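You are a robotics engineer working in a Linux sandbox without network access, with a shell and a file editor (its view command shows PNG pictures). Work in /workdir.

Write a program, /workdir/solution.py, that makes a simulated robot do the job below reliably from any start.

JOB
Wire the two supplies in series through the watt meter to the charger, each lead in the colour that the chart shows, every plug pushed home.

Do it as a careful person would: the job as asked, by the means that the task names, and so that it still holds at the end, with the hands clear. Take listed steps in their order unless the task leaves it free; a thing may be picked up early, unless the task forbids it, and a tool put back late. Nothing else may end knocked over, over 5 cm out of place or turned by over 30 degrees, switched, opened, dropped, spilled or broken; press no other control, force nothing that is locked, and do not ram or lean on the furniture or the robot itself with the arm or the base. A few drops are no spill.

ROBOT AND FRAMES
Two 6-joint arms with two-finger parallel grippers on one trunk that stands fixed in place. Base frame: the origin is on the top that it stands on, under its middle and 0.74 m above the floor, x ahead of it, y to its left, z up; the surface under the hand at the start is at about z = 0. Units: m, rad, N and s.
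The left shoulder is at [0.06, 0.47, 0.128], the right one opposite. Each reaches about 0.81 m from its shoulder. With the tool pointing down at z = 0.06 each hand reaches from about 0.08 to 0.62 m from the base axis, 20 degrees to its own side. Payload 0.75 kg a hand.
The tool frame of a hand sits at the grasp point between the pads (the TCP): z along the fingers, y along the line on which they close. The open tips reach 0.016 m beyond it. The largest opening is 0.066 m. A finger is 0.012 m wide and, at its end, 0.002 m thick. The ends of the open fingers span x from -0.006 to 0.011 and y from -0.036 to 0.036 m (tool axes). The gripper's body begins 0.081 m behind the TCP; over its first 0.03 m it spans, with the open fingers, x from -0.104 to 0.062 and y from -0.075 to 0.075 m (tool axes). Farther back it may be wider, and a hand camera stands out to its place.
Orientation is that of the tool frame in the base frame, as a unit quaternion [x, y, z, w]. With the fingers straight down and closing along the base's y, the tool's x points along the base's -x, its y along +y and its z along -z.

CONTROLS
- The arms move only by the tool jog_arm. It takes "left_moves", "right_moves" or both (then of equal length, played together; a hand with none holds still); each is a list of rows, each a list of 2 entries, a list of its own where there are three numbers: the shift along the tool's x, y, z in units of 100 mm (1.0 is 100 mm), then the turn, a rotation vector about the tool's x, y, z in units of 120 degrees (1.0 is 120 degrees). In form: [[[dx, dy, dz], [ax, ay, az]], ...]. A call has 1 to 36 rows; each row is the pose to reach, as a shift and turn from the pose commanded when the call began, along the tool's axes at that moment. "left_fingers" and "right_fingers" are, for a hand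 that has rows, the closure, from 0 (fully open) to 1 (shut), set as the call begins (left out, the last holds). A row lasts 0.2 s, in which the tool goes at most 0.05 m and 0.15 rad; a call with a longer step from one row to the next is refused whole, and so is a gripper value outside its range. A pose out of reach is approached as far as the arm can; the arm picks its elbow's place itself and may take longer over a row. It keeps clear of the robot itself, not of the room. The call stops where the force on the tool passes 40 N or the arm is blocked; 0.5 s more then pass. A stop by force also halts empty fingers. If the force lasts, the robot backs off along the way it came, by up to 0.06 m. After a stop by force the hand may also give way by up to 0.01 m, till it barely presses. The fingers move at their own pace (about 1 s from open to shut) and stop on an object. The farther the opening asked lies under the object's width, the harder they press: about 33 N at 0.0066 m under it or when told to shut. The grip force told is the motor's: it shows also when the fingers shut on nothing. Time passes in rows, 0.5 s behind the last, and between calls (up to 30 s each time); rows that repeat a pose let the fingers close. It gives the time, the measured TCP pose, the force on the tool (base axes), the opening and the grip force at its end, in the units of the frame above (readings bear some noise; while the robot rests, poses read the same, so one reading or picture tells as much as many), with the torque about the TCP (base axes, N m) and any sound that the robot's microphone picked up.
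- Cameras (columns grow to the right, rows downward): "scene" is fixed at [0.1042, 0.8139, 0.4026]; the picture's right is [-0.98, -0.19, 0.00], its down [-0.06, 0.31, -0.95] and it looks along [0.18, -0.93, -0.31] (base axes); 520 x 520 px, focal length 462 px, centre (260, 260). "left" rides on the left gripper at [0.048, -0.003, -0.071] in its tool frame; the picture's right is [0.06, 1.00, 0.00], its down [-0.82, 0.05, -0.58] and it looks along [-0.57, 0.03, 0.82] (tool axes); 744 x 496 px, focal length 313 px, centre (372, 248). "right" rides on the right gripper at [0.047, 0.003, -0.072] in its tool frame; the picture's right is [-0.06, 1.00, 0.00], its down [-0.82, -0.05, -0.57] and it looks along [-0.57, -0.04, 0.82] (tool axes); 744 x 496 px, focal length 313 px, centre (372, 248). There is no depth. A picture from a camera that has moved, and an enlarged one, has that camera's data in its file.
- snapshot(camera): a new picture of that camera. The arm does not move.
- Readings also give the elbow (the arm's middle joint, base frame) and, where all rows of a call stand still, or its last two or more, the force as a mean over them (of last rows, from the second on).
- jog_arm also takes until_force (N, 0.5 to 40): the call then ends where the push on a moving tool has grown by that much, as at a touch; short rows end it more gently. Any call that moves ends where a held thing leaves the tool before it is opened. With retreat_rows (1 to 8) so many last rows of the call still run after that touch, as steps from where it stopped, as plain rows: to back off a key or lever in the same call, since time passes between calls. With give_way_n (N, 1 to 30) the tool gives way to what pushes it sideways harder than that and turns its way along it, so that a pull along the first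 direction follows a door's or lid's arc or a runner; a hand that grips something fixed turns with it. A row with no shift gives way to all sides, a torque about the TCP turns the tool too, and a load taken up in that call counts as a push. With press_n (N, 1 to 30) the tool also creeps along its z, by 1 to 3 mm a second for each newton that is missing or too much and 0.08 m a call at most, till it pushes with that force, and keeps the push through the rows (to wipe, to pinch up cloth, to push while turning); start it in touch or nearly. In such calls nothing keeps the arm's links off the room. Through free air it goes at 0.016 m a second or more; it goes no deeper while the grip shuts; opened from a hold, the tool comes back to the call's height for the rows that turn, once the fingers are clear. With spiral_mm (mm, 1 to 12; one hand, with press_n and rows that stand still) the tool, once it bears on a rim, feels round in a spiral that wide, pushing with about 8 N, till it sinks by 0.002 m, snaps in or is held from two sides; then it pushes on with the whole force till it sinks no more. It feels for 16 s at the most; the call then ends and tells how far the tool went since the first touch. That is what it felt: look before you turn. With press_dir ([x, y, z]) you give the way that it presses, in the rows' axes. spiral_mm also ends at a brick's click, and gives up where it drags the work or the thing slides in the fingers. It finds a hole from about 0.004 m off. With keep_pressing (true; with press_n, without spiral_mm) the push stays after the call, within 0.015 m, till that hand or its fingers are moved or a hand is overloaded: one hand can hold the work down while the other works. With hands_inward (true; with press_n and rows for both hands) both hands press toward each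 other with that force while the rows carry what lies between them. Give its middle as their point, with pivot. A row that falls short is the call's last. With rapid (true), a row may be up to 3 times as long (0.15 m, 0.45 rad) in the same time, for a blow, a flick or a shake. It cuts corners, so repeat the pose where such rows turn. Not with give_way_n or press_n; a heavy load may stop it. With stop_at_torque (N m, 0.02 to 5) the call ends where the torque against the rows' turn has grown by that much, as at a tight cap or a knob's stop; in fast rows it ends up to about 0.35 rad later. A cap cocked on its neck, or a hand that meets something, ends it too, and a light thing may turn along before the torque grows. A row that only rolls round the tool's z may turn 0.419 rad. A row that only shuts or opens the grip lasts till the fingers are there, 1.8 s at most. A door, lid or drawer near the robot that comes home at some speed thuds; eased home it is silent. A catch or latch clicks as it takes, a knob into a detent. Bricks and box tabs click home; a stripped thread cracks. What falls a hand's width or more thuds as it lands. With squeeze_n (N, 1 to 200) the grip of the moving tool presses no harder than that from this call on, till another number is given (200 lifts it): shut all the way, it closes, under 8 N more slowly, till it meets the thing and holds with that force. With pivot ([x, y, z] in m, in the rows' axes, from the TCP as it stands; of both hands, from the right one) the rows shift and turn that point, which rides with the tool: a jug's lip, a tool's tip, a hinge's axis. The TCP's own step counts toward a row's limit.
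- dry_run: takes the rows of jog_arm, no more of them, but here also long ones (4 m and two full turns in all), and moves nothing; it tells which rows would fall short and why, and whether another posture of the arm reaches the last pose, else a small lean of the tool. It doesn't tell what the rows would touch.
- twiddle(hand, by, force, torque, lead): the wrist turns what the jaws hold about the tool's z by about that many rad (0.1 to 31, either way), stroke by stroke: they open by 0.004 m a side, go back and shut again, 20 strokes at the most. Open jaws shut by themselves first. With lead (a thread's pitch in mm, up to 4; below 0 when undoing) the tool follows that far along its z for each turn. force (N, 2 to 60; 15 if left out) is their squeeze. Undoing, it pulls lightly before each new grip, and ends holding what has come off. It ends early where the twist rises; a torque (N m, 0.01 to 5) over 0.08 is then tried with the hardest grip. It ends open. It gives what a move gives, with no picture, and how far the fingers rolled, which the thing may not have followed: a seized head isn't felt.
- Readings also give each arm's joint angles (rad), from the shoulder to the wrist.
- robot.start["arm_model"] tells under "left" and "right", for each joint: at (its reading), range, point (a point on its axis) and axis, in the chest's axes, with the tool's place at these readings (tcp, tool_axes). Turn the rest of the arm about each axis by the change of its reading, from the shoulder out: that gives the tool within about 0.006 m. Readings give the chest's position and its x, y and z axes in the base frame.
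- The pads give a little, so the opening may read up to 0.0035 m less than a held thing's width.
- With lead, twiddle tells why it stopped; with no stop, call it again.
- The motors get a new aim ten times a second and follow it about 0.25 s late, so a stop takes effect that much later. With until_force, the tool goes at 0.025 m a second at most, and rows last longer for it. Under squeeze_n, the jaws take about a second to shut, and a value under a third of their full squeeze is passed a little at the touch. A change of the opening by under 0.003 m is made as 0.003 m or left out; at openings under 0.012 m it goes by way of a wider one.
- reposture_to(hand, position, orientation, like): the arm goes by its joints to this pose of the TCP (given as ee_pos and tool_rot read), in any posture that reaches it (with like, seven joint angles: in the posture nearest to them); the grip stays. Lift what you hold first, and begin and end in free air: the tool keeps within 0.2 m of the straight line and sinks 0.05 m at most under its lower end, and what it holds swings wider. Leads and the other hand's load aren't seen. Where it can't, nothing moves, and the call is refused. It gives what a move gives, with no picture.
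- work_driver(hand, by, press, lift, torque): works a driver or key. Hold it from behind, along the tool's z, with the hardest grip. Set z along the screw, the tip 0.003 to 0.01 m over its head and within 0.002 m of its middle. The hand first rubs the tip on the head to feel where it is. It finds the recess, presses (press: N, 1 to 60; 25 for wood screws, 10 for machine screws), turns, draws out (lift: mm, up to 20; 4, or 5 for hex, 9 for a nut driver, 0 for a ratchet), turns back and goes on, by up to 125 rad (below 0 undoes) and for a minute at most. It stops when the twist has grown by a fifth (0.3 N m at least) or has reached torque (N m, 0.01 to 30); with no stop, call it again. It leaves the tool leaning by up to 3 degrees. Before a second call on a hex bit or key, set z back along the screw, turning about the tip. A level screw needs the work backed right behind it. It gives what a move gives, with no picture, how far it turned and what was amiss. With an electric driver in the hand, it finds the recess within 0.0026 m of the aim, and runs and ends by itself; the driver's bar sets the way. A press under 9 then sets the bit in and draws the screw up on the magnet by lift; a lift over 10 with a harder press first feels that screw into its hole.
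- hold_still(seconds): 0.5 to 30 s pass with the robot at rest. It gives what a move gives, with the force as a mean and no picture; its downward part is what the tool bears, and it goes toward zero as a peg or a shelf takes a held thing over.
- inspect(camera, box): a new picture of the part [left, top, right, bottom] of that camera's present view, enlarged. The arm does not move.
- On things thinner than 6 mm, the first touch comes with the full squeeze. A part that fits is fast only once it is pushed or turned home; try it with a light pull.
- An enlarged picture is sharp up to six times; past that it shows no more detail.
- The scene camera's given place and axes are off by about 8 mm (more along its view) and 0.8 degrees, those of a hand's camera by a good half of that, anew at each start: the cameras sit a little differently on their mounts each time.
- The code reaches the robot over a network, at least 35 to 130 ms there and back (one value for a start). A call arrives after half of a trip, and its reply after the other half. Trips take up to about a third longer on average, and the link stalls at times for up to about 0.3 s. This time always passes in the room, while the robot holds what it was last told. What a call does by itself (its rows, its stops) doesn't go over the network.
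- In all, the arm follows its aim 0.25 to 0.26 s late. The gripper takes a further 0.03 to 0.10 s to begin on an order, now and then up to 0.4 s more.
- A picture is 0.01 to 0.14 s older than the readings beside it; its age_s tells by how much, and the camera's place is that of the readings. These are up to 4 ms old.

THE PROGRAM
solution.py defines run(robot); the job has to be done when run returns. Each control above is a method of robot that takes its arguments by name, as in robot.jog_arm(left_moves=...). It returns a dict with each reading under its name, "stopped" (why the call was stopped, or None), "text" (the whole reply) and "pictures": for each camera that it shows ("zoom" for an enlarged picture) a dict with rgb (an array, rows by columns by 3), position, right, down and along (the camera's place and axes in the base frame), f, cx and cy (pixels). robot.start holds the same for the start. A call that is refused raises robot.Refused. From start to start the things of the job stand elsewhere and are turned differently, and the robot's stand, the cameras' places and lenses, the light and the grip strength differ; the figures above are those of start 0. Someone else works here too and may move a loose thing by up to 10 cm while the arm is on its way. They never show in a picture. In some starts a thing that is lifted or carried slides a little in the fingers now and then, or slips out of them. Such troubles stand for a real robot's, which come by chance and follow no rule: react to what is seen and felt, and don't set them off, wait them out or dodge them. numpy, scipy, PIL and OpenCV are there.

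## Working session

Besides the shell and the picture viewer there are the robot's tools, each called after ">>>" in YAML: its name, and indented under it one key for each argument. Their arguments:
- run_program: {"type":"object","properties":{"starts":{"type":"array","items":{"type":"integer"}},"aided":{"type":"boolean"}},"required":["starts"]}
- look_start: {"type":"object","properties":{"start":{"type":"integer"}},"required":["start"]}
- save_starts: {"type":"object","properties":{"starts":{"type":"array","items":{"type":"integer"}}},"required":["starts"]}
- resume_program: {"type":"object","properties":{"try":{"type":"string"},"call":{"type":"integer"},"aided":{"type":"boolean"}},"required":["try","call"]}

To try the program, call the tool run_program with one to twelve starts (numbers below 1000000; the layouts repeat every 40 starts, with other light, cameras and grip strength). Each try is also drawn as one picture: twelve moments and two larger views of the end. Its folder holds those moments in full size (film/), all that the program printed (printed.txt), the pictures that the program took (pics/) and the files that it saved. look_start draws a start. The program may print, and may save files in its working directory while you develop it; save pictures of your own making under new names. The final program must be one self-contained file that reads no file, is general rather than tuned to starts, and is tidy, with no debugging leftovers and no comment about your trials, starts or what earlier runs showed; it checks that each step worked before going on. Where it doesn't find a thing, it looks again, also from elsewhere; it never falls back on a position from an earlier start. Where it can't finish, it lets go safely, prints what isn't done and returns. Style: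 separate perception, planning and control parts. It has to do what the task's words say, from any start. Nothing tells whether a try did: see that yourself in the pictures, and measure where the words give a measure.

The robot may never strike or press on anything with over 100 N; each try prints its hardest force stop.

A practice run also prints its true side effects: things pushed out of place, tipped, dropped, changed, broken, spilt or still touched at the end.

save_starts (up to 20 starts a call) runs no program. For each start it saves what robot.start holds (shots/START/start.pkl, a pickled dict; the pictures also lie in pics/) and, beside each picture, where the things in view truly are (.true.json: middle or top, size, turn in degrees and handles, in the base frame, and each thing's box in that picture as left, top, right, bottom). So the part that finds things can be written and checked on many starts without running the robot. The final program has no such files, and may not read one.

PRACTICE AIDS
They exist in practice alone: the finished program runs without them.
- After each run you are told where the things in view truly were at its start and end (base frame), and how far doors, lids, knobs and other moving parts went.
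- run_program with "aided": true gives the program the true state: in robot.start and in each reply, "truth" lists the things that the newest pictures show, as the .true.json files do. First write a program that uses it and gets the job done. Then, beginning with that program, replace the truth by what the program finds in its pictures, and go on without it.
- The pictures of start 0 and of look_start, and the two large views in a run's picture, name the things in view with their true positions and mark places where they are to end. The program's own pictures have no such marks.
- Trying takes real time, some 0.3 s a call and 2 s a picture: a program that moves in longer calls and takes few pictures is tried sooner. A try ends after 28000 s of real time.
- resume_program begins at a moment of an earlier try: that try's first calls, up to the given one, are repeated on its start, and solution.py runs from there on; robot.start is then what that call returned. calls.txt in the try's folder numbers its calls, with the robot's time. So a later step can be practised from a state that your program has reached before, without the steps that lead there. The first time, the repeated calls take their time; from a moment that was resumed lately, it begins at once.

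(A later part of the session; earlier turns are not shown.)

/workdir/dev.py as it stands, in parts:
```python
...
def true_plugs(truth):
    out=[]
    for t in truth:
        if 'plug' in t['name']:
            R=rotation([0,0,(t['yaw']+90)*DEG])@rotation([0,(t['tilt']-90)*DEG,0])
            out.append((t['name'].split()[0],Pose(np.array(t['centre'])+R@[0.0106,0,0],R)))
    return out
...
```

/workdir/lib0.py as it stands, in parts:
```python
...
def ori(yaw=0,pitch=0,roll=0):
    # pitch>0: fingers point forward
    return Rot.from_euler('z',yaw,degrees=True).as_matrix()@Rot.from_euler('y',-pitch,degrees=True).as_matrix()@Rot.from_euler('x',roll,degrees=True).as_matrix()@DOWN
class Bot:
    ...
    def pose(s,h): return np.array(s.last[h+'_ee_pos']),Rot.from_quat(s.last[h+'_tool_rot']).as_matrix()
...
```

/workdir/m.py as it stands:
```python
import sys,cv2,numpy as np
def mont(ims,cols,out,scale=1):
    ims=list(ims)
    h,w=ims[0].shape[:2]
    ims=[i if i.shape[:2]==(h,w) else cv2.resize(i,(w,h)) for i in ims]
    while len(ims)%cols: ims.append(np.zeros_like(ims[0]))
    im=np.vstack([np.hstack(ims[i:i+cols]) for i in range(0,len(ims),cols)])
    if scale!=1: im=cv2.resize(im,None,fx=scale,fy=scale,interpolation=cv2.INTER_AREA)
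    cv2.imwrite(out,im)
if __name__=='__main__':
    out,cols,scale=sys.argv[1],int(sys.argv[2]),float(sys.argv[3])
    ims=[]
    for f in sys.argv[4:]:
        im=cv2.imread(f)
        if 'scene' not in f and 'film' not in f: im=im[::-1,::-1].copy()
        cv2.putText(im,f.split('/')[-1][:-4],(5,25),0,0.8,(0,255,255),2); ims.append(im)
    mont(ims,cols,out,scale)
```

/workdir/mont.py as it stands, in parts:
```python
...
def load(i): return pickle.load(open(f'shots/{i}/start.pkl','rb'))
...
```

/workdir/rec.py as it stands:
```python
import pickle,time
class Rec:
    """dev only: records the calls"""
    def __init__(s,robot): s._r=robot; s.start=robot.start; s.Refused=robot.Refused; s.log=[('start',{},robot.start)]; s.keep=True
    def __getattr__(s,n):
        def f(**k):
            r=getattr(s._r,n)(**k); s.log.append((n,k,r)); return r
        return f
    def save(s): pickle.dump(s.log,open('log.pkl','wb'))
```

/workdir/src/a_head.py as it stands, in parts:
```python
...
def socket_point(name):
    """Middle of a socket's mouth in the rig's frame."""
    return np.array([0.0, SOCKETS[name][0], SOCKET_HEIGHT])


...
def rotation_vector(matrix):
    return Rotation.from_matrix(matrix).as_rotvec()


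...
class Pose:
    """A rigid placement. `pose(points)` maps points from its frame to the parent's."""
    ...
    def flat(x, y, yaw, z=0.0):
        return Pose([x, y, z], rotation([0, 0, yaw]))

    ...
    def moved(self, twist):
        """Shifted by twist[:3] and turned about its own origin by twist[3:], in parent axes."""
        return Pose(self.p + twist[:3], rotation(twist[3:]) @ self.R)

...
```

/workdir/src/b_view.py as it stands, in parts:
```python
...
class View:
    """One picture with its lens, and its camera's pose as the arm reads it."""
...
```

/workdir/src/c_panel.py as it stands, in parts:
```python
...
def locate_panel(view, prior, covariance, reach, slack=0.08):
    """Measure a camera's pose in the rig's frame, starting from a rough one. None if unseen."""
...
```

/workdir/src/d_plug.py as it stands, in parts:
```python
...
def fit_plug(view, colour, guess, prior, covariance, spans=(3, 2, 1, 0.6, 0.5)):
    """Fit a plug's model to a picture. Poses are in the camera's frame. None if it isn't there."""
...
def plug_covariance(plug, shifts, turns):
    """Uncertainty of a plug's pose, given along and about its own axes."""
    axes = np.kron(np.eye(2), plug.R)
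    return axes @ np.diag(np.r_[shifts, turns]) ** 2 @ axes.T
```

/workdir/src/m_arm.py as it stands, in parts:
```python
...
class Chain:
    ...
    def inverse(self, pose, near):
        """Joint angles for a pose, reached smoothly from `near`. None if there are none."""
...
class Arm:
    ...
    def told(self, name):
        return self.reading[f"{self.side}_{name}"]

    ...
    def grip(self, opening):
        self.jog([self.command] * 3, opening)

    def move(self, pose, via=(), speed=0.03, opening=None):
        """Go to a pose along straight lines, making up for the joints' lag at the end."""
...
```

```bash
cd /workdir && grep -v "move err" runs/008_start0/printed.txt | cut -c1-200 | sed -e 's/incam.*F /F /' | head -100; ls runs/008_start0
```

```text
== offset (0, 0)
tip [-7.84 -4.22 -0.55] ang [-1.88 -1.57 -0.13] true tip [-10.5   -3.5   -0.48] F [4.3, -3.6, -0.7] []
tip [-6.32 -2.78  0.27] ang [-2.68 -2.27 -0.29] true tip [-8.5  -2.5   0.52] F [1.9, -4.5, -0.4] []
tip [-5.89 -0.47 -0.88] ang [-2.51 -1.28 -0.23] true tip [-8.5  0.5  0. ] F [3.0, -4.3, -0.2] []
tip [-5.83 -0.17 -1.02] ang [-2.36 -0.88 -0.24] true tip [-7.5  0.5  0. ] F [2.2, -2.8, 1.0] []
tip [ 0.51  1.3  -0.68] ang [-2.69 -0.09 -0.32] true tip [-1.5  1.5  0. ] F [-0.1, -0.9, -1.6] []
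tip [ 1.36  1.55 -0.39] ang [-2.68 -0.55 -0.25] true tip [-0.5  2.5  0. ] F [-5.3, 1.4, -0.6] []
tip [ 1.37  1.03 -0.21] ang [-2.75  0.07 -0.27] true tip [-0.5  1.5  0. ] F [-6.2, 2.2, -2.0] []
tip [ 1.59  0.47 -0.05] ang [-2.81  0.68 -0.31] true tip [-0.5  1.5  1. ] F [-9.9, 2.7, -3.5] []
tip [ 1.43  0.36 -0.01] ang [-2.82  0.93 -0.09] true tip [0.5 0.5 1. ] F [-11.0, 4.3, -1.0] []
tip [ 1.53  0.32 -0.14] ang [-2.8   1.12 -0.06] true tip [0.5 0.5 1. ] F [-10.0, 0.2, -0.3] []
tip [ 1.6   0.28 -0.22] ang [-2.79  1.13  0.19] true tip [0.5 0.5 1. ] F [-11.7, 1.6, -0.4] []
tip [ 1.75  0.25 -0.25] ang [-2.86  0.92  0.13] true tip [0.5 0.5 1. ] F [-16.3, 3.5, -2.2] []
tip [ 2.02  0.22 -0.28] ang [-2.97  0.56  0.08] true tip [0.5 0.5 1. ] F [-14.9, 1.1, -1.6] []
tip [ 2.13  0.18 -0.36] ang [-2.86  0.52 -0.09] true tip [0.5 0.5 0. ] F [-17.2, -0.6, -2.6] []
tip [ 2.25  0.13 -0.67] ang [-2.8   1.05 -0.08] true tip [0.5 0.5 0. ] F [-15.2, -1.1, -2.2] []
tip [ 8.74 -0.1  -0.06] ang [-4.92  1.65 -1.1 ] true tip [7.43 0.5  3.92] F [-17.1, 1.6, -6.2] []
tip [ 8.53 -0.08 -0.03] ang [-4.56  1.95 -1.01] true tip [7.43 0.5  3.92] F [3.4, -0.6, -4.0] []
tip [ 8.46 -0.08 -0.07] ang [-4.32  2.15 -1.02] true tip [7.43 0.5  3.92] F [8.6, -1.4, -6.1] []
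tip [ 3.28 -0.06 -0.86] ang [-2.78  3.19 -0.43] true tip [1.46 0.5  2.44] F [2.9, 0.5, 3.5] []
tip [-10.52  -1.65  -7.18] ang [-1.75  4.19 -0.7 ] true tip [-12.57  -0.98  -2.08] F [2.1, -1.6, 0.2] []
== offset (1, 0)
tip [-10.5    2.14  -2.56] ang [-3.03  1.65 -0.29] true tip [-12.52   2.5   -0.04] F [-2.0, 1.6, 0.5] []
tip [-5.98  2.41 -1.21] ang [-2.65  2.84  0.08] true tip [-7.54  2.5   2.44] F [-1.3, -0.3, -2.5] []
tip [-4.03  0.75 -0.61] ang [-2.88  2.74  0.12] true tip [-5.54  1.5   3.44] F [-2.3, 2.1, -0.6] []
tip [-3.74  1.23 -0.41] ang [-2.7   2.67  0.05] true tip [-5.54  1.5   3.44] F [1.5, -0.6, -1.8] []
tip [1.4  0.23 0.03] ang [-2.66  3.37  0.05] true tip [-0.54  0.5   3.44] F [1.0, -2.5, -1.1] []
tip [1.25 0.8  0.19] ang [-2.77  3.03 -0.42] true tip [-0.54  1.5   3.44] F [-6.1, 2.3, -2.0] []
tip [1.29 0.83 0.13] ang [-2.84  3.15 -0.02] true tip [-0.54  1.5   3.44] F [-6.8, 1.8, -2.9] []
== offset (-1, 0)
tip [-9.99  3.14 -0.65] ang [-2.79  1.07  0.18] true tip [-12.54   3.5    2.44] F [-3.5, 2.6, -3.0] []
tip [-2.85 -1.59  0.47] ang [-2.12  2.75  0.11] true tip [-4.54 -1.5   4.44] F [2.5, -1.7, 0.4] []
tip [-4.07 -1.36  0.65] ang [-2.4   2.92 -0.02] true tip [-5.54 -0.5   4.44] F [0.3, -1.6, -0.6] []
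tip [-4.14 -0.01  0.17] ang [-2.35  2.88 -0.06] true tip [-5.54  0.5   3.44] F [-0.6, -1.4, -2.4] []
tip [ 2.43  0.49 -1.24] ang [-2.78  1.44 -0.05] true tip [0.46 0.5  2.44] F [-2.3, 1.4, -0.8] []
tip [ 3.7   0.11 -0.33] ang [-2.79  2.38 -0.02] true tip [1.46 0.5  3.44] F [-5.9, 3.3, -2.5] []
tip [ 4.64  0.01 -0.23] ang [-2.98  1.93 -0.12] true tip [2.46 0.5  3.44] F [-4.2, 0.3, -3.9] []
== offset (0, 1)
tip [-5.21  0.85 -1.16] ang [-3.15  1.94  0.15] true tip [-7.54  1.5   2.44] F [1.1, 0.1, -1.1] []
tip [-3.72 -1.02  1.83] ang [-2.76  2.88  0.29] true tip [-5.54 -0.5   5.44] F [1.0, -0.7, 0.4] []
tip [-5.9   0.61 -0.73] ang [-2.74  2.83  0.31] true tip [-8.57  0.98  3.92] F [-3.1, 1.1, -2.9] []
tip [-4.71  0.09  1.54] ang [-2.75  3.53  0.32] true tip [-6.57  0.98  5.92] F [-1.6, 1.1, -1.6] []
tip [ 0.76 -0.89  1.48] ang [-3.28  2.35  0.25] true tip [-1.57 -0.02  5.92] F [-2.9, 1.1, -0.4] []
tip [ 1.3  -0.52  1.67] ang [-3.33  2.2  -0.17] true tip [-1.57 -0.5   5.92] F [-5.8, 1.5, -2.3] []
tip [ 1.28 -0.49  1.82] ang [-3.36  2.39 -0.12] true tip [-0.57 -0.5   5.92] F [-8.1, 3.5, -2.4] []
== offset (0, -1)
tip [-8.4  -1.19  2.  ] ang [-3.28  2.69  0.47] true tip [-10.57  -1.02   6.92] F [-0.4, -2.2, -0.4] []
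tip [-3.51  1.16 -0.26] ang [-3.09  3.85  0.45] true tip [-5.57  1.98  3.92] F [2.0, -1.2, -1.0] []
tip [-3.2   1.81 -1.94] ang [-2.97  3.7   0.46] true tip [-5.57  2.98  2.92] F [-0.1, 0.7, -0.8] []
tip [-2.31 -0.27  0.48] ang [-2.96  3.72  0.58] true tip [-4.57 -0.02  4.92] F [2.0, -1.7, 0.7] []
tip [-0.91  1.07 -3.12] ang [-2.89  3.97  0.67] true tip [-2.57  1.98  1.92] F [-0.8, 1.4, -2.1] []
tip [ 2.18  0.63 -1.16] ang [-2.85  3.86  0.65] true tip [0.43 0.98 2.92] F [-3.8, 1.9, -1.3] []
tip [ 2.83  0.13 -0.39] ang [-2.97  3.36  0.41] true tip [1.43 0.98 3.92] F [-5.0, 1.4, -3.4] []
== offset (2, 0)
tip [-9.81 -0.31 -2.49] ang [-2.84  3.61  0.46] true tip [-11.57  -0.02   1.92] F [-2.3, 1.4, -1.1] []
tip [-3.28  1.59 -0.62] ang [-2.97  3.99  0.65] true tip [-5.57  1.98  3.92] F [2.6, -3.9, -1.8] []
tip [-4.53  2.42  0.13] ang [-3.    3.89  0.61] true tip [-6.57  2.98  4.92] F [3.3, -3.7, 0.3] []
tip [-4.37  2.34  0.23] ang [-3.07  3.76  0.62] true tip [-6.57  2.98  4.92] F [-2.4, 4.2, -1.2] []
tip [0.82 2.93 0.44] ang [-3.03  3.46  0.47] true tip [-0.57  3.98  4.92] F [-3.3, 0.5, 1.5] []
tip [0.96 2.4  0.39] ang [-3.28  3.37  0.37] true tip [-0.57  2.98  4.92] F [-8.3, 2.4, 2.2] []
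tip [1.03 2.38 0.39] ang [-3.3   3.22  0.49] true tip [-0.57  2.98  4.92] F [-8.3, -0.2, 2.9] []
== offset (-2, 0)
tip [-5.52  2.82  1.89] ang [-3.35  3.58  0.88] true tip [-7.57  2.98  5.92] F [1.0, -0.3, -0.3] []
tip [-2.99  0.13 -1.68] ang [-3.11  3.91  0.99] true tip [-4.57  0.98  2.92] F [0.5, 1.0, -1.2] []
tip [-3.46 -3.01  0.52] ang [-2.96  3.74  0.99] true tip [-5.57 -3.02  4.92] F [3.1, -3.4, 0.0] []
tip [-3.98 -2.57 -0.17] ang [-3.12  3.89  0.84] true tip [-5.57 -2.02  4.92] F [2.5, -2.0, -1.0] []
tip [ 1.08 -2.81  1.38] ang [-3.16  2.55  1.06] true tip [-0.57 -3.02  5.92] F [0.9, -0.6, 0.7] []
tip [ 1.25 -3.36  1.41] ang [-3.33  2.22  0.93] true tip [-0.57 -3.02  5.92] F [-5.9, 1.1, 2.3] []
tip [ 1.3  -3.36  1.44] ang [-3.31  1.99  0.98] true tip [-0.57 -3.02  5.92] F [-5.0, -1.6, 1.4] []
== offset (0, 2)
tip [-7.87 -2.06  1.82] ang [-3.67  2.08  0.94] true tip [-10.57  -2.02   5.92] F [3.7, -2.9, 0.9] []
tip [-5.66  0.49  1.95] ang [-3.38  3.28  1.09] true tip [-7.57  0.98  5.92] F [0.2, 1.1, 0.0] []
tip [-4.16  0.59  0.46] ang [-3.29  3.44  1.03] true tip [-6.57  0.98  4.92] F [-1.4, -0.2, -0.4] []
tip [-3.57  0.61  1.12] ang [-3.43  3.29  0.99] true tip [-5.54  0.98  5.44] F [0.7, -0.3, -1.1] []
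tip [ 1.23 -0.64  2.05] ang [-3.79  1.68  0.95] true tip [-1.57 -0.02  5.92] F [-4.3, 2.5, -1.2] []
tip [ 1.36 -0.69  2.12] ang [-3.86  1.45  0.97] true tip [-1.57 -0.02  5.92] F [-9.1, 3.6, -0.2] []
tip [ 1.32 -0.74  2.14] ang [-3.87  1.44  0.97] true tip [-1.57 -0.02  5.92] F [-11.1, 2.3, -0.3] []
== offset (0, -2)
tip [-6.73  0.15  2.6 ] ang [-3.14  2.85  1.16] true tip [-8.54  0.98  6.44] F [3.7, -3.0, -0.1] []
tip [-3.75  1.17 -1.56] ang [-3.32  2.69  1.24] true tip [-5.54  1.98  2.44] F [-1.2, 1.2, -1.1] []
tip [-4.52 -0.49 -1.65] ang [-3.27  2.5   1.41] true tip [-6.55  0.46  1.44] F [0.5, -0.7, -1.2] []
tip [-3.51 -0.87 -1.22] ang [-3.21  2.48  1.35] true tip [-5.54 -1.02  2.44] F [1.6, 0.4, -0.3] []
tip [ 1.63 -0.87 -1.44] ang [-3.61  1.75  1.25] true tip [-0.55 -0.54  1.44] F [-0.9, 1.3, 0.5] []
tip [ 2.42 -0.42 -1.23] ang [-3.62  0.98  1.18] true tip [ 0.46 -0.02  2.44] F [-10.0, 5.3, 1.9] []
tip [ 5.2   0.07 -0.34] ang [-3.84  0.92  1.47] true tip [2.45 0.46 2.44] F [-7.1, 3.8, -2.1] []
== offset (0, 0)
tip [-7.25 -1.13 -1.69] ang [-3.28  2.39  1.07] true tip [-9.54 -1.02  1.44] F [0.4, -2.0, -1.0] []
tip [-2.57  0.61  1.03] ang [-3.51  2.22  1.26] true tip [-4.52  0.98  3.96] F [-0.2, 0.9, -0.2] []
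tip [-5.47  1.35 -1.  ] ang [-3.24  1.54  1.37] true tip [-7.55  2.46  2.44] F [-2.6, 1.6, -1.9] []
tip [-4.37 -0.18  0.59] ang [-3.27  2.36  1.48] true tip [-6.55  0.46  4.44] F [-1.8, 1.3, -1.6] []
tip [ 0.68 -2.42 -0.84] ang [-3.17  2.69  1.48] true tip [-1.55 -1.54  2.44] F [-1.8, 0.9, -1.4] []
tip [ 0.63 -2.41 -0.76] ang [-3.02  2.69  1.11] true tip [-1.54 -2.02  2.44] F [-5.5, -0.5, -0.6] []
tip [ 0.62 -2.41 -0.76] ang [-3.04  2.73  1.13] true tip [-1.54 -2.02  2.44] F [-12.2, 3.0, -0.6] []
tip [ 0.61 -2.4  -0.75] ang [-3.1   2.72  1.51] true tip [-1.55 -1.54  2.44] F [-8.7, -0.1, 0.2] []
tip [ 0.69 -2.42 -0.79] ang [-3.18  2.79  1.49] true tip [-1.55 -1.54  2.44] F [-11.6, 0.5, -0.7] []
tip [ 0.6  -2.41 -0.66] ang [-3.2   2.63  1.68] true tip [-1.55 -1.54  2.44] F [-12.4, 1.9, -1.6] []
tip [ 0.71 -2.43 -0.75] ang [-3.13  2.76  1.48] true tip [-1.55 -1.54  2.44] F [-15.7, 1.9, 0.6] []
tip [ 0.73 -2.46 -0.75] ang [-3.19  2.74  1.48] true tip [-1.55 -1.54  2.44] F [-18.4, 2.8, 0.9] []
tip [ 0.69 -2.48 -0.71] ang [-3.18  2.74  1.49] true tip [-0.55 -1.54  2.44] F [-17.5, 2.6, -2.6] []
tip [ 0.66 -2.47 -0.7 ] ang [-3.17  2.79  1.71] true tip [-0.55 -1.54  2.44] F [-16.8, -1.4, -0.1] []
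calls.txt
film
film.png
log.pkl
pics
printed.txt
solution.py
```

View /workdir/start0/pics/000_scene.png

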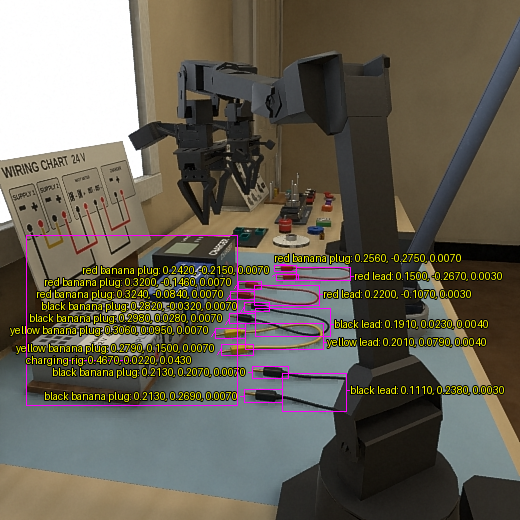

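```bash
cd /workdir && cat > solution.py <<'EOF'
import sys; sys.path.insert(0,'/workdir')
from dev import *
from rec import Rec
from lib0 import ori
def run(robot):
    robot=Rec(robot)
    try: go(robot)
    finally: robot.save()
def go(robot):
    R_=Arm(robot,'right'); R_.move(Pose([0.25,-0.3,0.22],ori()))
    a=Arm(robot,'left')
    def mv(P,**k):
        a.move(P,**k)
    R=ori(23,15); c=np.array([0.279,0.147,0]); d=np.array([np.cos(np.radians(25)),np.sin(np.radians(25)),0])
    p=c-d*0.003
    mv(Pose(p+[0,0,0.08],R),opening=0.036); mv(Pose(p+[0,0,0.04],R)); mv(Pose(p+[0,0,0.021],R)); a.grip(0)
    mv(Pose(p+[0,0,0.055],R))
    R=ori(-2,15); mv(Pose([0.335,0.243,0.056],R))
    rig=Pose.flat(0.467-0.086,0.022,0); cov=np.diag([.004]*3+[.5*DEG]*3)**2
    S=socket_point('supply 1 +'); st={'plug':None}
    def look(pr_=True):
        r=robot.inspect(camera='left',box=[222,150,522,350]); v=View(r['pictures']['zoom'])
        pr=(rig.inverse@v.read).moved(np.r_[0,-.002,-.0045,-2.65*DEG,.4*DEG,2.35*DEG]); f=locate_panel(v,pr,cov,0.015)
        cam=f.camera
        col,P=min(true_plugs(r['truth']),key=lambda x:np.linalg.norm(x[1].p-a.pose.p))
        g=st['plug'] or (rig@cam).inverse@P
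        fx=fit_plug(v,col,g,g,plug_covariance(g,[.003]*3,[2*DEG]*3)); st['plug']=fx.pose
        W=cam@fx.pose; e=W(PIN_TIP)-S
        rg=[t for t in r['truth'] if 'rig' in t['name']]
        if pr_: print('tip',e*1000,'ang',rotation_vector(W.R)/DEG,'true c',(rig.inverse(P.p)-S)*1000,rotation_vector(P.R)/DEG,'F',a.told('wrist_force'),rg and (rg[0]['centre'],rg[0]['yaw']),[l for l in a.reading['text'].split('\n') if not l.startswith(('left','right','chest'))])
        return e
    goal=np.r_[-0.004,0.0015,0.001]
    for i in range(4):
        e=look(False)
        if abs(goal-e)[1:].max()<0.0004 and abs(goal-e)[0]<0.002: break
        mv(Pose(a.pose.p+goal-e,R))
    look()
    def push(F,**k):
        d=(a.command.R.T@[1,0,0]).tolist()
        a.reading=robot.jog_arm(left_moves=[[[0,0,0],[0,0,0]]]*k.pop('n',10),press_n=F,press_dir=d,**k); print('push',F,k); look()
    push(10,spiral_mm=3)
    for F in (10,14,18,22,26): push(F)
    print(a.reading['text'])
    a.reading=robot.jog_arm(left_moves=[[[0,0,0],[0,0,0]]]*3,left_fingers=0.6); look()
    a.reading=robot.jog_arm(left_moves=[[[0,0,-.2],[0,0,0]]]*3,left_fingers=0.6)
    robot.snapshot(camera='left'); robot.inspect(camera='left',box=[222,150,522,350]);robot.snapshot(camera='scene')
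EOF
```

```text
(no output)
```

>>> run_program:
  starts: [0]
  aided: true

```text
start 0: the program ran to its end; ended at 39 s after 34 calls; force stops 1, the hardest at 40 N; side effects: none; picture: runs/009_start0/film.png
truly, at the start (base frame, m): yellow lead middle [0.201, 0.079, 0.004]; yellow banana plug middle [0.279, 0.15, 0.007], turned -65.0 degrees; yellow banana plug middle [0.306, 0.095, 0.007], turned -64.0 degrees; black lead middle [0.111, 0.238, 0.003]; black banana plug middle [0.213, 0.269, 0.007], turned -90.0 degrees; black banana plug middle [0.213, 0.207, 0.007], turned -90.0 degrees; red lead middle [0.22, -0.107, 0.003]; red banana plug middle [0.324, -0.084, 0.007], turned -94.0 degrees; red banana plug middle [0.32, -0.146, 0.007], turned -94.0 degrees; black lead middle [0.191, 0.023, 0.004]; black banana plug middle [0.298, 0.028, 0.007], turned -103.0 degrees; black banana plug middle [0.282, -0.032, 0.007], turned -104.0 degrees; red lead middle [0.15, -0.267, 0.003]; red banana plug middle [0.242, -0.215, 0.007], turned -77.0 degrees; red banana plug middle [0.256, -0.275, 0.007], turned -77.0 degrees; charging rig middle [0.467, 0.022, 0.043], turned -90.0 degrees
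truly, at the end (base frame, m): yellow lead middle [0.261, 0.176, 0.016]; yellow banana plug middle [0.369, 0.245, 0.042], turned -90.0 degrees; yellow banana plug middle [0.336, 0.064, 0.007], turned -126.0 degrees; black lead middle [0.111, 0.238, 0.003]; black banana plug middle [0.213, 0.269, 0.007], turned -90.0 degrees; black banana plug middle [0.213, 0.207, 0.007], turned -90.0 degrees; red lead middle [0.22, -0.107, 0.003]; red banana plug middle [0.324, -0.084, 0.007], turned -94.0 degrees; red banana plug middle [0.32, -0.146, 0.007], turned -94.0 degrees; black lead middle [0.218, 0.084, 0.004]; black banana plug middle [0.315, 0.063, 0.007], turned -130.0 degrees; black banana plug middle [0.275, -0.025, 0.007], turned -139.0 degrees; red lead middle [0.15, -0.267, 0.003]; red banana plug middle [0.242, -0.215, 0.007], turned -77.0 degrees; red banana plug middle [0.256, -0.275, 0.007], turned -77.0 degrees; charging rig middle [0.468, 0.022, 0.043], turned -90.0 degrees
0', 'the left tool went since the first touch: [0.0058, -0.0002, 0.0001]', 'heard: snap', 'stopped in row 10 (left hand): it sank and bears again, or is held from two sides; the commanded pose is now the measured one']
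push 10 {}
tip [18.15 -0.05 -0.21] ang [-1.86 -2.32 -0.31] true c [-1.4  0.5  0. ] [0. 0. 0.] F [-14.3, 5.7, 8.0] ([0.468, 0.022, 0.043], -90.0) ['time_s: 26.7']
push 14 {}
tip [17.14 -0.07  0.18] ang [-1.53 -1.45 -0.21] true c [-1.4  0.5  0. ] [0. 0. 0.] F [-19.8, 10.2, 10.6] ([0.468, 0.022, 0.043], -90.0) ['time_s: 29.4']
push 18 {}
tip [16.38 -0.07  0.92] ang [-1.76 -2.49 -0.2 ] true c [-1.4   0.5  -0.18] [0. 1. 0.] F [-24.1, 11.5, 13.5] ([0.468, 0.022, 0.043], -90.0) ['time_s: 32.1']
push 22 {}
tip [17.11 -0.13  0.2 ] ang [-1.25 -2.33 -0.25] true c [-1.4   0.5  -0.18] [0. 1. 0.] F [-28.4, 14.4, 16.0] ([0.468, 0.022, 0.043], -90.0) ['time_s: 34.8']
push 26 {}
tip [16.43 -0.1   1.28] ang [-1.83 -3.94 -0.31] true c [-1.4   0.5  -0.18] [0. 1. 0.] F [2.2, -1.1, 2.2] ([0.468, 0.022, 0.043], -90.0) ['time_s: 36.4', 'stops so far: 1, the hardest at 40 N', 'stopped in row 6 (left hand): the force on the tool passed its limit at 40 N (the readings are from after the stop); the commanded pose is now the measured one']
time_s: 36.4
left_ee_pos: [0.3646, 0.2462, 0.0557]
left_tool_rot: [0.028, 0.995, 0.01, 0.098]
left_wrist_force: [2.2, -1.1, 2.2]
left_mean force: [-29.59, 14.59, 16.56]
left_ft_torque: [0.0, 0.18, 0.0]
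left_opening: 0.0119
left_grip_force: 32.3
left_joint angles: [0.707, 0.134, 0.0, 2.023, -0.183, 0.853, 0.763]
left_elbow: [0.1351, 0.4059, 0.417]
right_ee_pos: [0.2508, -0.3009, 0.2202]
right_tool_rot: [0.002, 1.0, 0.003, 0.002]
right_wrist_force: [0.1, 0.8, 0.9]
right_mean force: [0.87, 0.16, 0.43]
right_ft_torque: [-0.08, 0.05, -0.02]
right_opening: 0.066
right_grip_force: 0.0
right_joint angles: [0.723, -0.347, 0.0, 1.953, 0.003, 1.529, 0.726]
right_elbow: [0.0249, -0.5001, 0.43]
left joints allow a turn about the tool's z of: [3.84, -2.269]
chest position: [0.0, -0.0001, 0.1281]
chest axes: [[1.0, -0.0001, 0.0], [0.0001, 1.0, 0.0], [0.0, 0.0, 1.0]]
stops so far: 1, the hardest at 40 N
stopped in row 6 (left hand): the force on the tool passed its limit at 40 N (the readings are from after the stop); the commanded pose is now the measured one
tip [17.57  0.03 -0.66] ang [-1.12 -0.97  0.  ] true c [-1.4   0.5  -0.18] [0. 1. 0.] F [1.9, -1.5, 0.2] ([0.468, 0.022, 0.043], -90.0) ['time_s: 37.9', 'stops so far: 1, the hardest at 40 N']
```

```bash
cd /workdir && head -5 runs/009_start0/printed.txt | cut -c1-700; cat runs/009_start0/calls.txt | tail -25 | cut -c1-200; ls runs/009_start0/pics
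```

```text
tip [-5.56  1.37  1.06] ang [-1.68 -0.96 -0.51] true c [-24.4    2.5    0.82] [0. 1. 0.] F [2.0, -1.0, -0.4] ([0.467, 0.022, 0.043], -90.0) ['time_s: 18.7']
push 10 {'spiral_mm': 3}
tip [18.69 -0.01 -0.7 ] ang [-2.14 -2.03 -0.62] true c [-1.4  0.5  0. ] [0. 0. 0.] F [0.9, -1.7, 2.4] ([0.468, 0.022, 0.043], -90.0) ['time_s: 24.0', 'the left tool went since the first touch: [0.0058, -0.0002, 0.0001]', 'heard: snap', 'stopped in row 10 (left hand): it sank and bears again, or is held from two sides; the commanded pose is now the measured one']
push 10 {}
tip [18.15 -0.05 -0.21] ang [-1.86 -2.32 -0.31] true c [-1.4  0.5  0. ] [0. 0. 0.] F [-14.3, 5.7, 8.0] ([0.468, 0.022, 0.043], -90.0) ['time_s: 26.7']
10 14.3 s inspect
11 15.7 s jog_arm
12 15.8 s inspect
13 17.2 s jog_arm
14 17.3 s inspect
15 18.7 s jog_arm
16 18.8 s inspect
17 24.0 s jog_arm
18 24.1 s inspect
19 26.7 s jog_arm
20 26.7 s inspect
21 29.4 s jog_arm
22 29.4 s inspect
23 32.1 s jog_arm
24 32.1 s inspect
25 34.8 s jog_arm
26 34.8 s inspect
27 36.4 s jog_arm
28 36.5 s inspect
29 37.9 s jog_arm
30 38.0 s inspect
31 39.2 s jog_arm
32 39.2 s snapshot
33 39.3 s inspect
34 39.4 s snapshot
000_left.json
000_left.png
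000_right.json
000_right.png
000_scene.json
000_scene.png
010_zoom.json
010_zoom.png
012_zoom.json
012_zoom.png
014_zoom.json
014_zoom.png
016_zoom.json
016_zoom.png
019_zoom.json
019_zoom.png
022_zoom.json
022_zoom.png
024_zoom.json
024_zoom.png
027_zoom.json
027_zoom.png
029_zoom.json
029_zoom.png
032_zoom.json
032_zoom.png
034_zoom.json
034_zoom.png
036_zoom.json
036_zoom.png
038_left.json
038_left.png
039_zoom.json
039_zoom.png
040_scene.json
040_scene.png
```

```bash
cd /workdir
python3 m.py tmp/a.png 2 0.8 runs/009_start0/pics/019_zoom.png runs/009_start0/pics/038_left.png runs/009_start0/pics/039_zoom.png runs/009_start0/pics/040_scene.png; python3 - <<'EOF'
import pickle
L=pickle.load(open('/workdir/runs/009_start0/log.pkl','rb'))
r=L[17][2]; print({k:v for k,v in r.items() if k!='text'})
EOF
```

```text
{'stopped': 'stopped in row 10 (left hand): it sank and bears again, or is held from two sides; the commanded pose is now the measured one', 'time_s': 24.0, 'left_ee_pos': [0.3635, 0.2468, 0.0568], 'left_tool_rot': [0.022, 0.992, -0.001, 0.121], 'left_wrist_force': [0.9, -1.7, 2.4], 'left_mean force': [-9.55, 4.45, 1.6], 'left_ft_torque': [0.06, 0.05, 0.02], 'left_opening': 0.0118, 'left_grip_force': 32.7, 'left_joint angles': [0.716, 0.106, 0.0, 2.065, -0.213, 0.794, 0.806], 'left_elbow': [0.129, 0.41, 0.42], 'right_ee_pos': [0.251, -0.3008, 0.2205], 'right_tool_rot': [0.002, 1.0, 0.003, 0.002], 'right_wrist_force': [0.2, 1.0, 1.6], 'right_mean force': [1.41, 1.26, 0.68], 'right_ft_torque': [-0.09, 0.11, 0.04], 'right_opening': 0.066, 'right_grip_force': 0.0, 'right_joint angles': [0.723, -0.347, 0.0, 1.951, 0.003, 1.531, 0.726], 'right_elbow': [0.0258, -0.5002, 0.4301], "left joints allow a turn about the tool's z of": [3.84, -2.269], 'the left tool went since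 the first touch': [0.0058, -0.0002, 0.0001], 'chest position': [0.0, -0.0001, 0.1281], 'chest axes': [[1.0, 0.0, 0.0], [0.0, 1.0, 0.0], [0.0, 0.0, 1.0]], 'heard': 'snap', 'stopped in row 10 (left hand)': 'it sank and bears again, or is held from two sides; the commanded pose is now the measured one', 'truth': [{'name': 'yellow lead', 'centre': [0.261, 0.176, 0.017], 'corners': [[0.219, 0.142, 0.009], [0.315, 0.079, 0.007], [0.344, 0.245, 0.042], [0.234, 0.221, 0.019]], 'top_z': 0.042}, {'name': 'yellow banana plug', 'centre': [0.369, 0.245, 0.042], 'size': [0.013, 0.013, 0.055], 'yaw': -90.0, 'tilt': 90, 'foot_top_z': [0.035, 0.049]}, {'name': 'yellow banana plug', 'centre': [0.336, 0.064, 0.007], 'size': [0.013, 0.013, 0.055], 'yaw': -126.0, 'tilt': 90, 'foot_top_z': [0.0, 0.013]}, {'name': 'black lead', 'centre': [0.111, 0.238, 0.003], 'corners': [[0.06, 0.265, 0.002], [0.06, 0.211, 0.002], [0.187, 0.207, 0.007], [0.187, 0.269, 0.007]], 'top_z': 0.007}, {'name': 'black banana plug', 'centre': [0.213, 0.269, 0.007], 'size': [0.013, 0.013, 0.055], 'yaw': -90.0, 'tilt': 90, 'foot_top_z': [0.0, 0.013]}, {'name': 'black banana plug', 'centre': [0.213, 0.207, 0.007], 'size': [0.013, 0.013, 0.055], 'yaw': -90.0, 'tilt': 90, 'foot_top_z': [0.0, 0.013]}, {'name': 'red lead', 'centre': [0.22, -0.107, 0.003], 'corners': [[0.167, -0.13, 0.002], [0.294, -0.144, 0.007], [0.299, -0.082, 0.007], [0.171, -0.077, 0.002]], 'top_z': 0.007}, {'name': 'red banana plug', 'centre': [0.324, -0.084, 0.007], 'size': [0.013, 0.013, 0.055], 'yaw': -94.0, 'tilt': 90, 'foot_top_z': [0.0, 0.013]}, {'name': 'red banana plug', 'centre': [0.32, -0.146, 0.007], 'size': [0.013, 0.013, 0.055], 'yaw': -94.0, 'tilt': 90, 'foot_top_z': [0.0, 0.013]}, {'name': 'black lead', 'centre': [0.218, 0.084, 0.004], 'corners':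 [[0.164, 0.09, 0.002], [0.258, -0.005, 0.007], [0.295, 0.079, 0.008], [0.201, 0.14, 0.002]], 'top_z': 0.008}, {'name': 'black banana plug', 'centre': [0.315, 0.063, 0.007], 'size': [0.013, 0.013, 0.055], 'yaw': -130.0, 'tilt': 87, 'foot_top_z': [-0.001, 0.015]}, {'name': 'black banana plug', 'centre': [0.275, -0.025, 0.007], 'size': [0.013, 0.013, 0.055], 'yaw': -139.0, 'tilt': 90, 'foot_top_z': [0.0, 0.013]}, {'name': 'red lead', 'centre': [0.15, -0.267, 0.003], 'corners': [[0.094, -0.253, 0.002], [0.105, -0.305, 0.002], [0.231, -0.281, 0.007], [0.217, -0.22, 0.007]], 'top_z': 0.007}, {'name': 'red banana plug', 'centre': [0.242, -0.215, 0.007], 'size': [0.013, 0.013, 0.055], 'yaw': -77.0, 'tilt': 90, 'foot_top_z': [0.0, 0.013]}, {'name': 'red banana plug', 'centre': [0.256, -0.275, 0.007], 'size': [0.013, 0.013, 0.055], 'yaw': -77.0, 'tilt': 90, 'foot_top_z': [0.0, 0.013]}, {'name': 'charging rig', 'centre': [0.468, 0.022, 0.043], 'size': [0.595, 0.175, 0.086], 'yaw': -90.0, 'tilt': 0, 'foot_top_z': [0.0, 0.086]}], 'pictures': {}}
```

View /workdir/tmp/a.png

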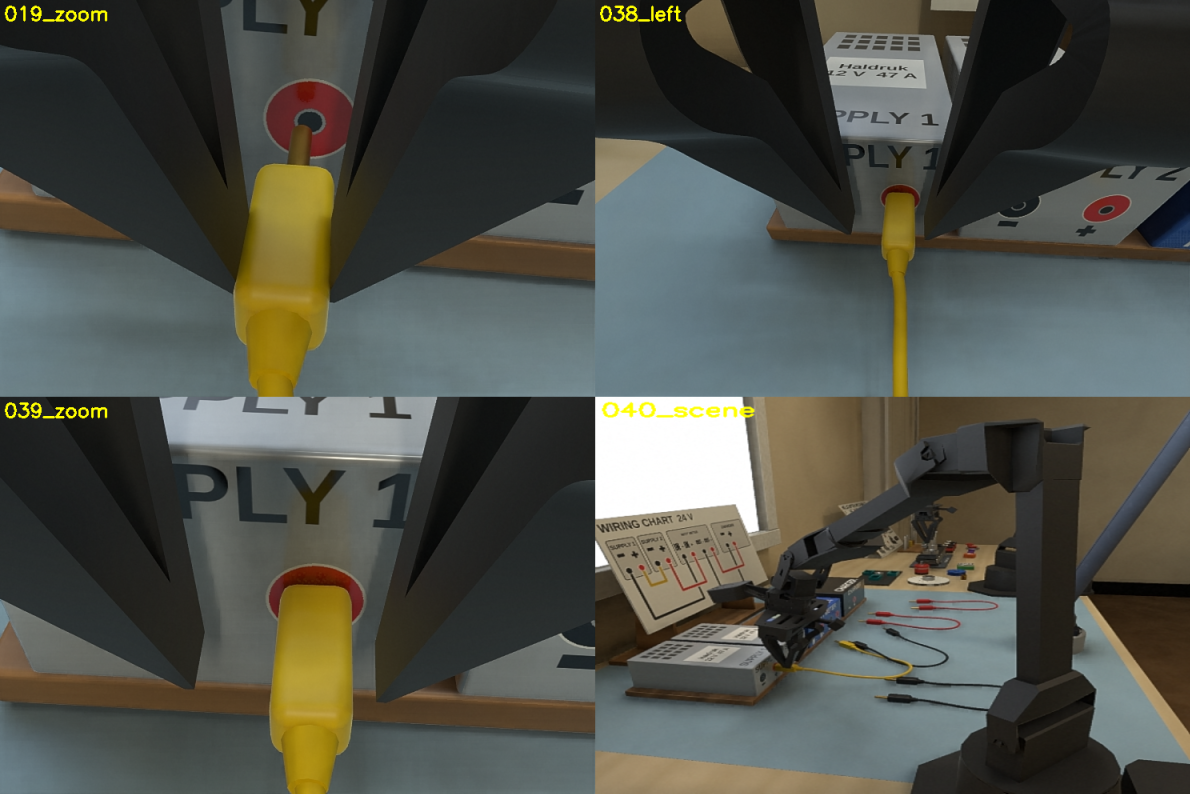

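```bash
cd /workdir && cat > solution.py <<'EOF'
import sys; sys.path.insert(0,'/workdir')
from dev import *
from rec import Rec
from lib0 import ori
def run(robot):
    robot=Rec(robot)
    try: go(robot)
    finally: robot.save()
def go(robot):
    b=Arm(robot,'right'); a=Arm(robot,'left')
    b.move(Pose([0.33,-0.5,0.25],ori(0,0)),speed=0.045)
    for p,o in [((0.2,0.08,0.40),(0,-15)),((0.2,0.08,0.40),(0,-35)),((0.24,0.15,0.40),(-90,-15)),((0.24,0.1,0.46),(0,-25))]:
        ok=a.move(Pose(p,ori(*o)),speed=0.045,opening=0.066); print(ok,a.pose.p,a.angles,a.reading['stopped']); robot.snapshot(camera='left')
        if o==(0,-35):
            a.grip(0); robot.snapshot(camera='left')
    robot.snapshot(camera='scene')
    print(a.chain.limits, a.chain.points)
EOF
```

```text
(no output)
```

>>> run_program:
  starts: [10]
  aided: true

```text
start 10: the program ran to its end; ended at 13 s after 12 calls; force stops 0; side effects: none; picture: runs/010_start10/film.png
truly, at the start (base frame, m): yellow lead middle [0.196, 0.099, 0.003]; yellow banana plug middle [0.294, 0.149, 0.007], turned -77.0 degrees; yellow banana plug middle [0.299, 0.085, 0.007], turned -80.0 degrees; black lead middle [0.277, 0.335, 0.003]; black banana plug middle [0.377, 0.371, 0.007], turned -87.0 degrees; black banana plug middle [0.38, 0.31, 0.007], turned -87.0 degrees; red lead middle [0.2, -0.097, 0.003]; red banana plug middle [0.302, -0.067, 0.007], turned -90.0 degrees; red banana plug middle [0.302, -0.129, 0.007], turned -90.0 degrees; black lead middle [0.202, -0.04, 0.029]; black banana plug middle [0.287, 0.014, 0.009], turned -148.0 degrees; black banana plug middle [0.302, -0.043, 0.007], turned -163.0 degrees; red lead middle [0.21, -0.245, 0.003]; red banana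 plug middle [0.313, -0.219, 0.007], turned -93.0 degrees; red banana plug middle [0.31, -0.281, 0.007], turned -93.0 degrees; charging rig middle [0.463, -0.022, 0.043], turned -91.0 degrees
truly, at the end (base frame, m): yellow lead middle [0.196, 0.099, 0.003]; yellow banana plug middle [0.294, 0.149, 0.007], turned -77.0 degrees; yellow banana plug middle [0.299, 0.085, 0.007], turned -80.0 degrees; black lead middle [0.277, 0.335, 0.003]; black banana plug middle [0.377, 0.371, 0.007], turned -87.0 degrees; black banana plug middle [0.38, 0.31, 0.007], turned -87.0 degrees; red lead middle [0.2, -0.097, 0.003]; red banana plug middle [0.302, -0.067, 0.007], turned -90.0 degrees; red banana plug middle [0.302, -0.129, 0.007], turned -90.0 degrees; black lead middle [0.202, -0.04, 0.029]; black banana plug middle [0.287, 0.014, 0.009], turned -148.0 degrees; black banana plug middle [0.302, -0.043, 0.007], turned -163.0 degrees; red lead middle [0.21, -0.245, 0.003]; red banana plug middle [0.313, -0.219, 0.007], turned -93.0 degrees; red banana plug middle [0.31, -0.281, 0.007], turned -93.0 degrees; main gear middle [0.27, -0.525, 0.012], turned -90.0 degrees
True [0.26 0.11 0.34] [1.01 0.4  0.63 0.15 2.18 1.09] None
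True [0.25 0.1  0.34] [1.01 0.41 0.62 0.17 2.19 1.1 ] None
True [0.26 0.11 0.33] [1.01 0.41 0.64 0.14 2.2  1.04] None
True [0.3 0.1 0.4] [0.89 0.19 0.8  0.22 1.77 2.45] None
[[-3.05  3.05]
 [-1.82  1.22]
 [ 0.03  3.11]
 [-3.05  3.05]
 [-1.83  2.2 ]
 [-3.05  3.05]] [[0.06 0.47 0.08]
 [0.06 0.47 0.13]
 [0.15 0.36 0.4 ]
 [0.27 0.2  0.44]
 [0.33 0.13 0.46]
 [0.33 0.13 0.36]]
```

```bash
cd /workdir && ls runs/010_start10/pics/*.png; python3 m.py tmp/a.png 2 0.9 $(ls runs/010_start10/pics/*_left.png | tail -5) $(ls runs/010_start10/pics/*_scene.png | tail -1)
```

```text
runs/010_start10/pics/000_left.png
runs/010_start10/pics/000_right.png
runs/010_start10/pics/000_scene.png
runs/010_start10/pics/003_left.png
runs/010_start10/pics/006_left.png
runs/010_start10/pics/008_left.png
runs/010_start10/pics/010_left.png
runs/010_start10/pics/013_left.png
runs/010_start10/pics/014_scene.png
```

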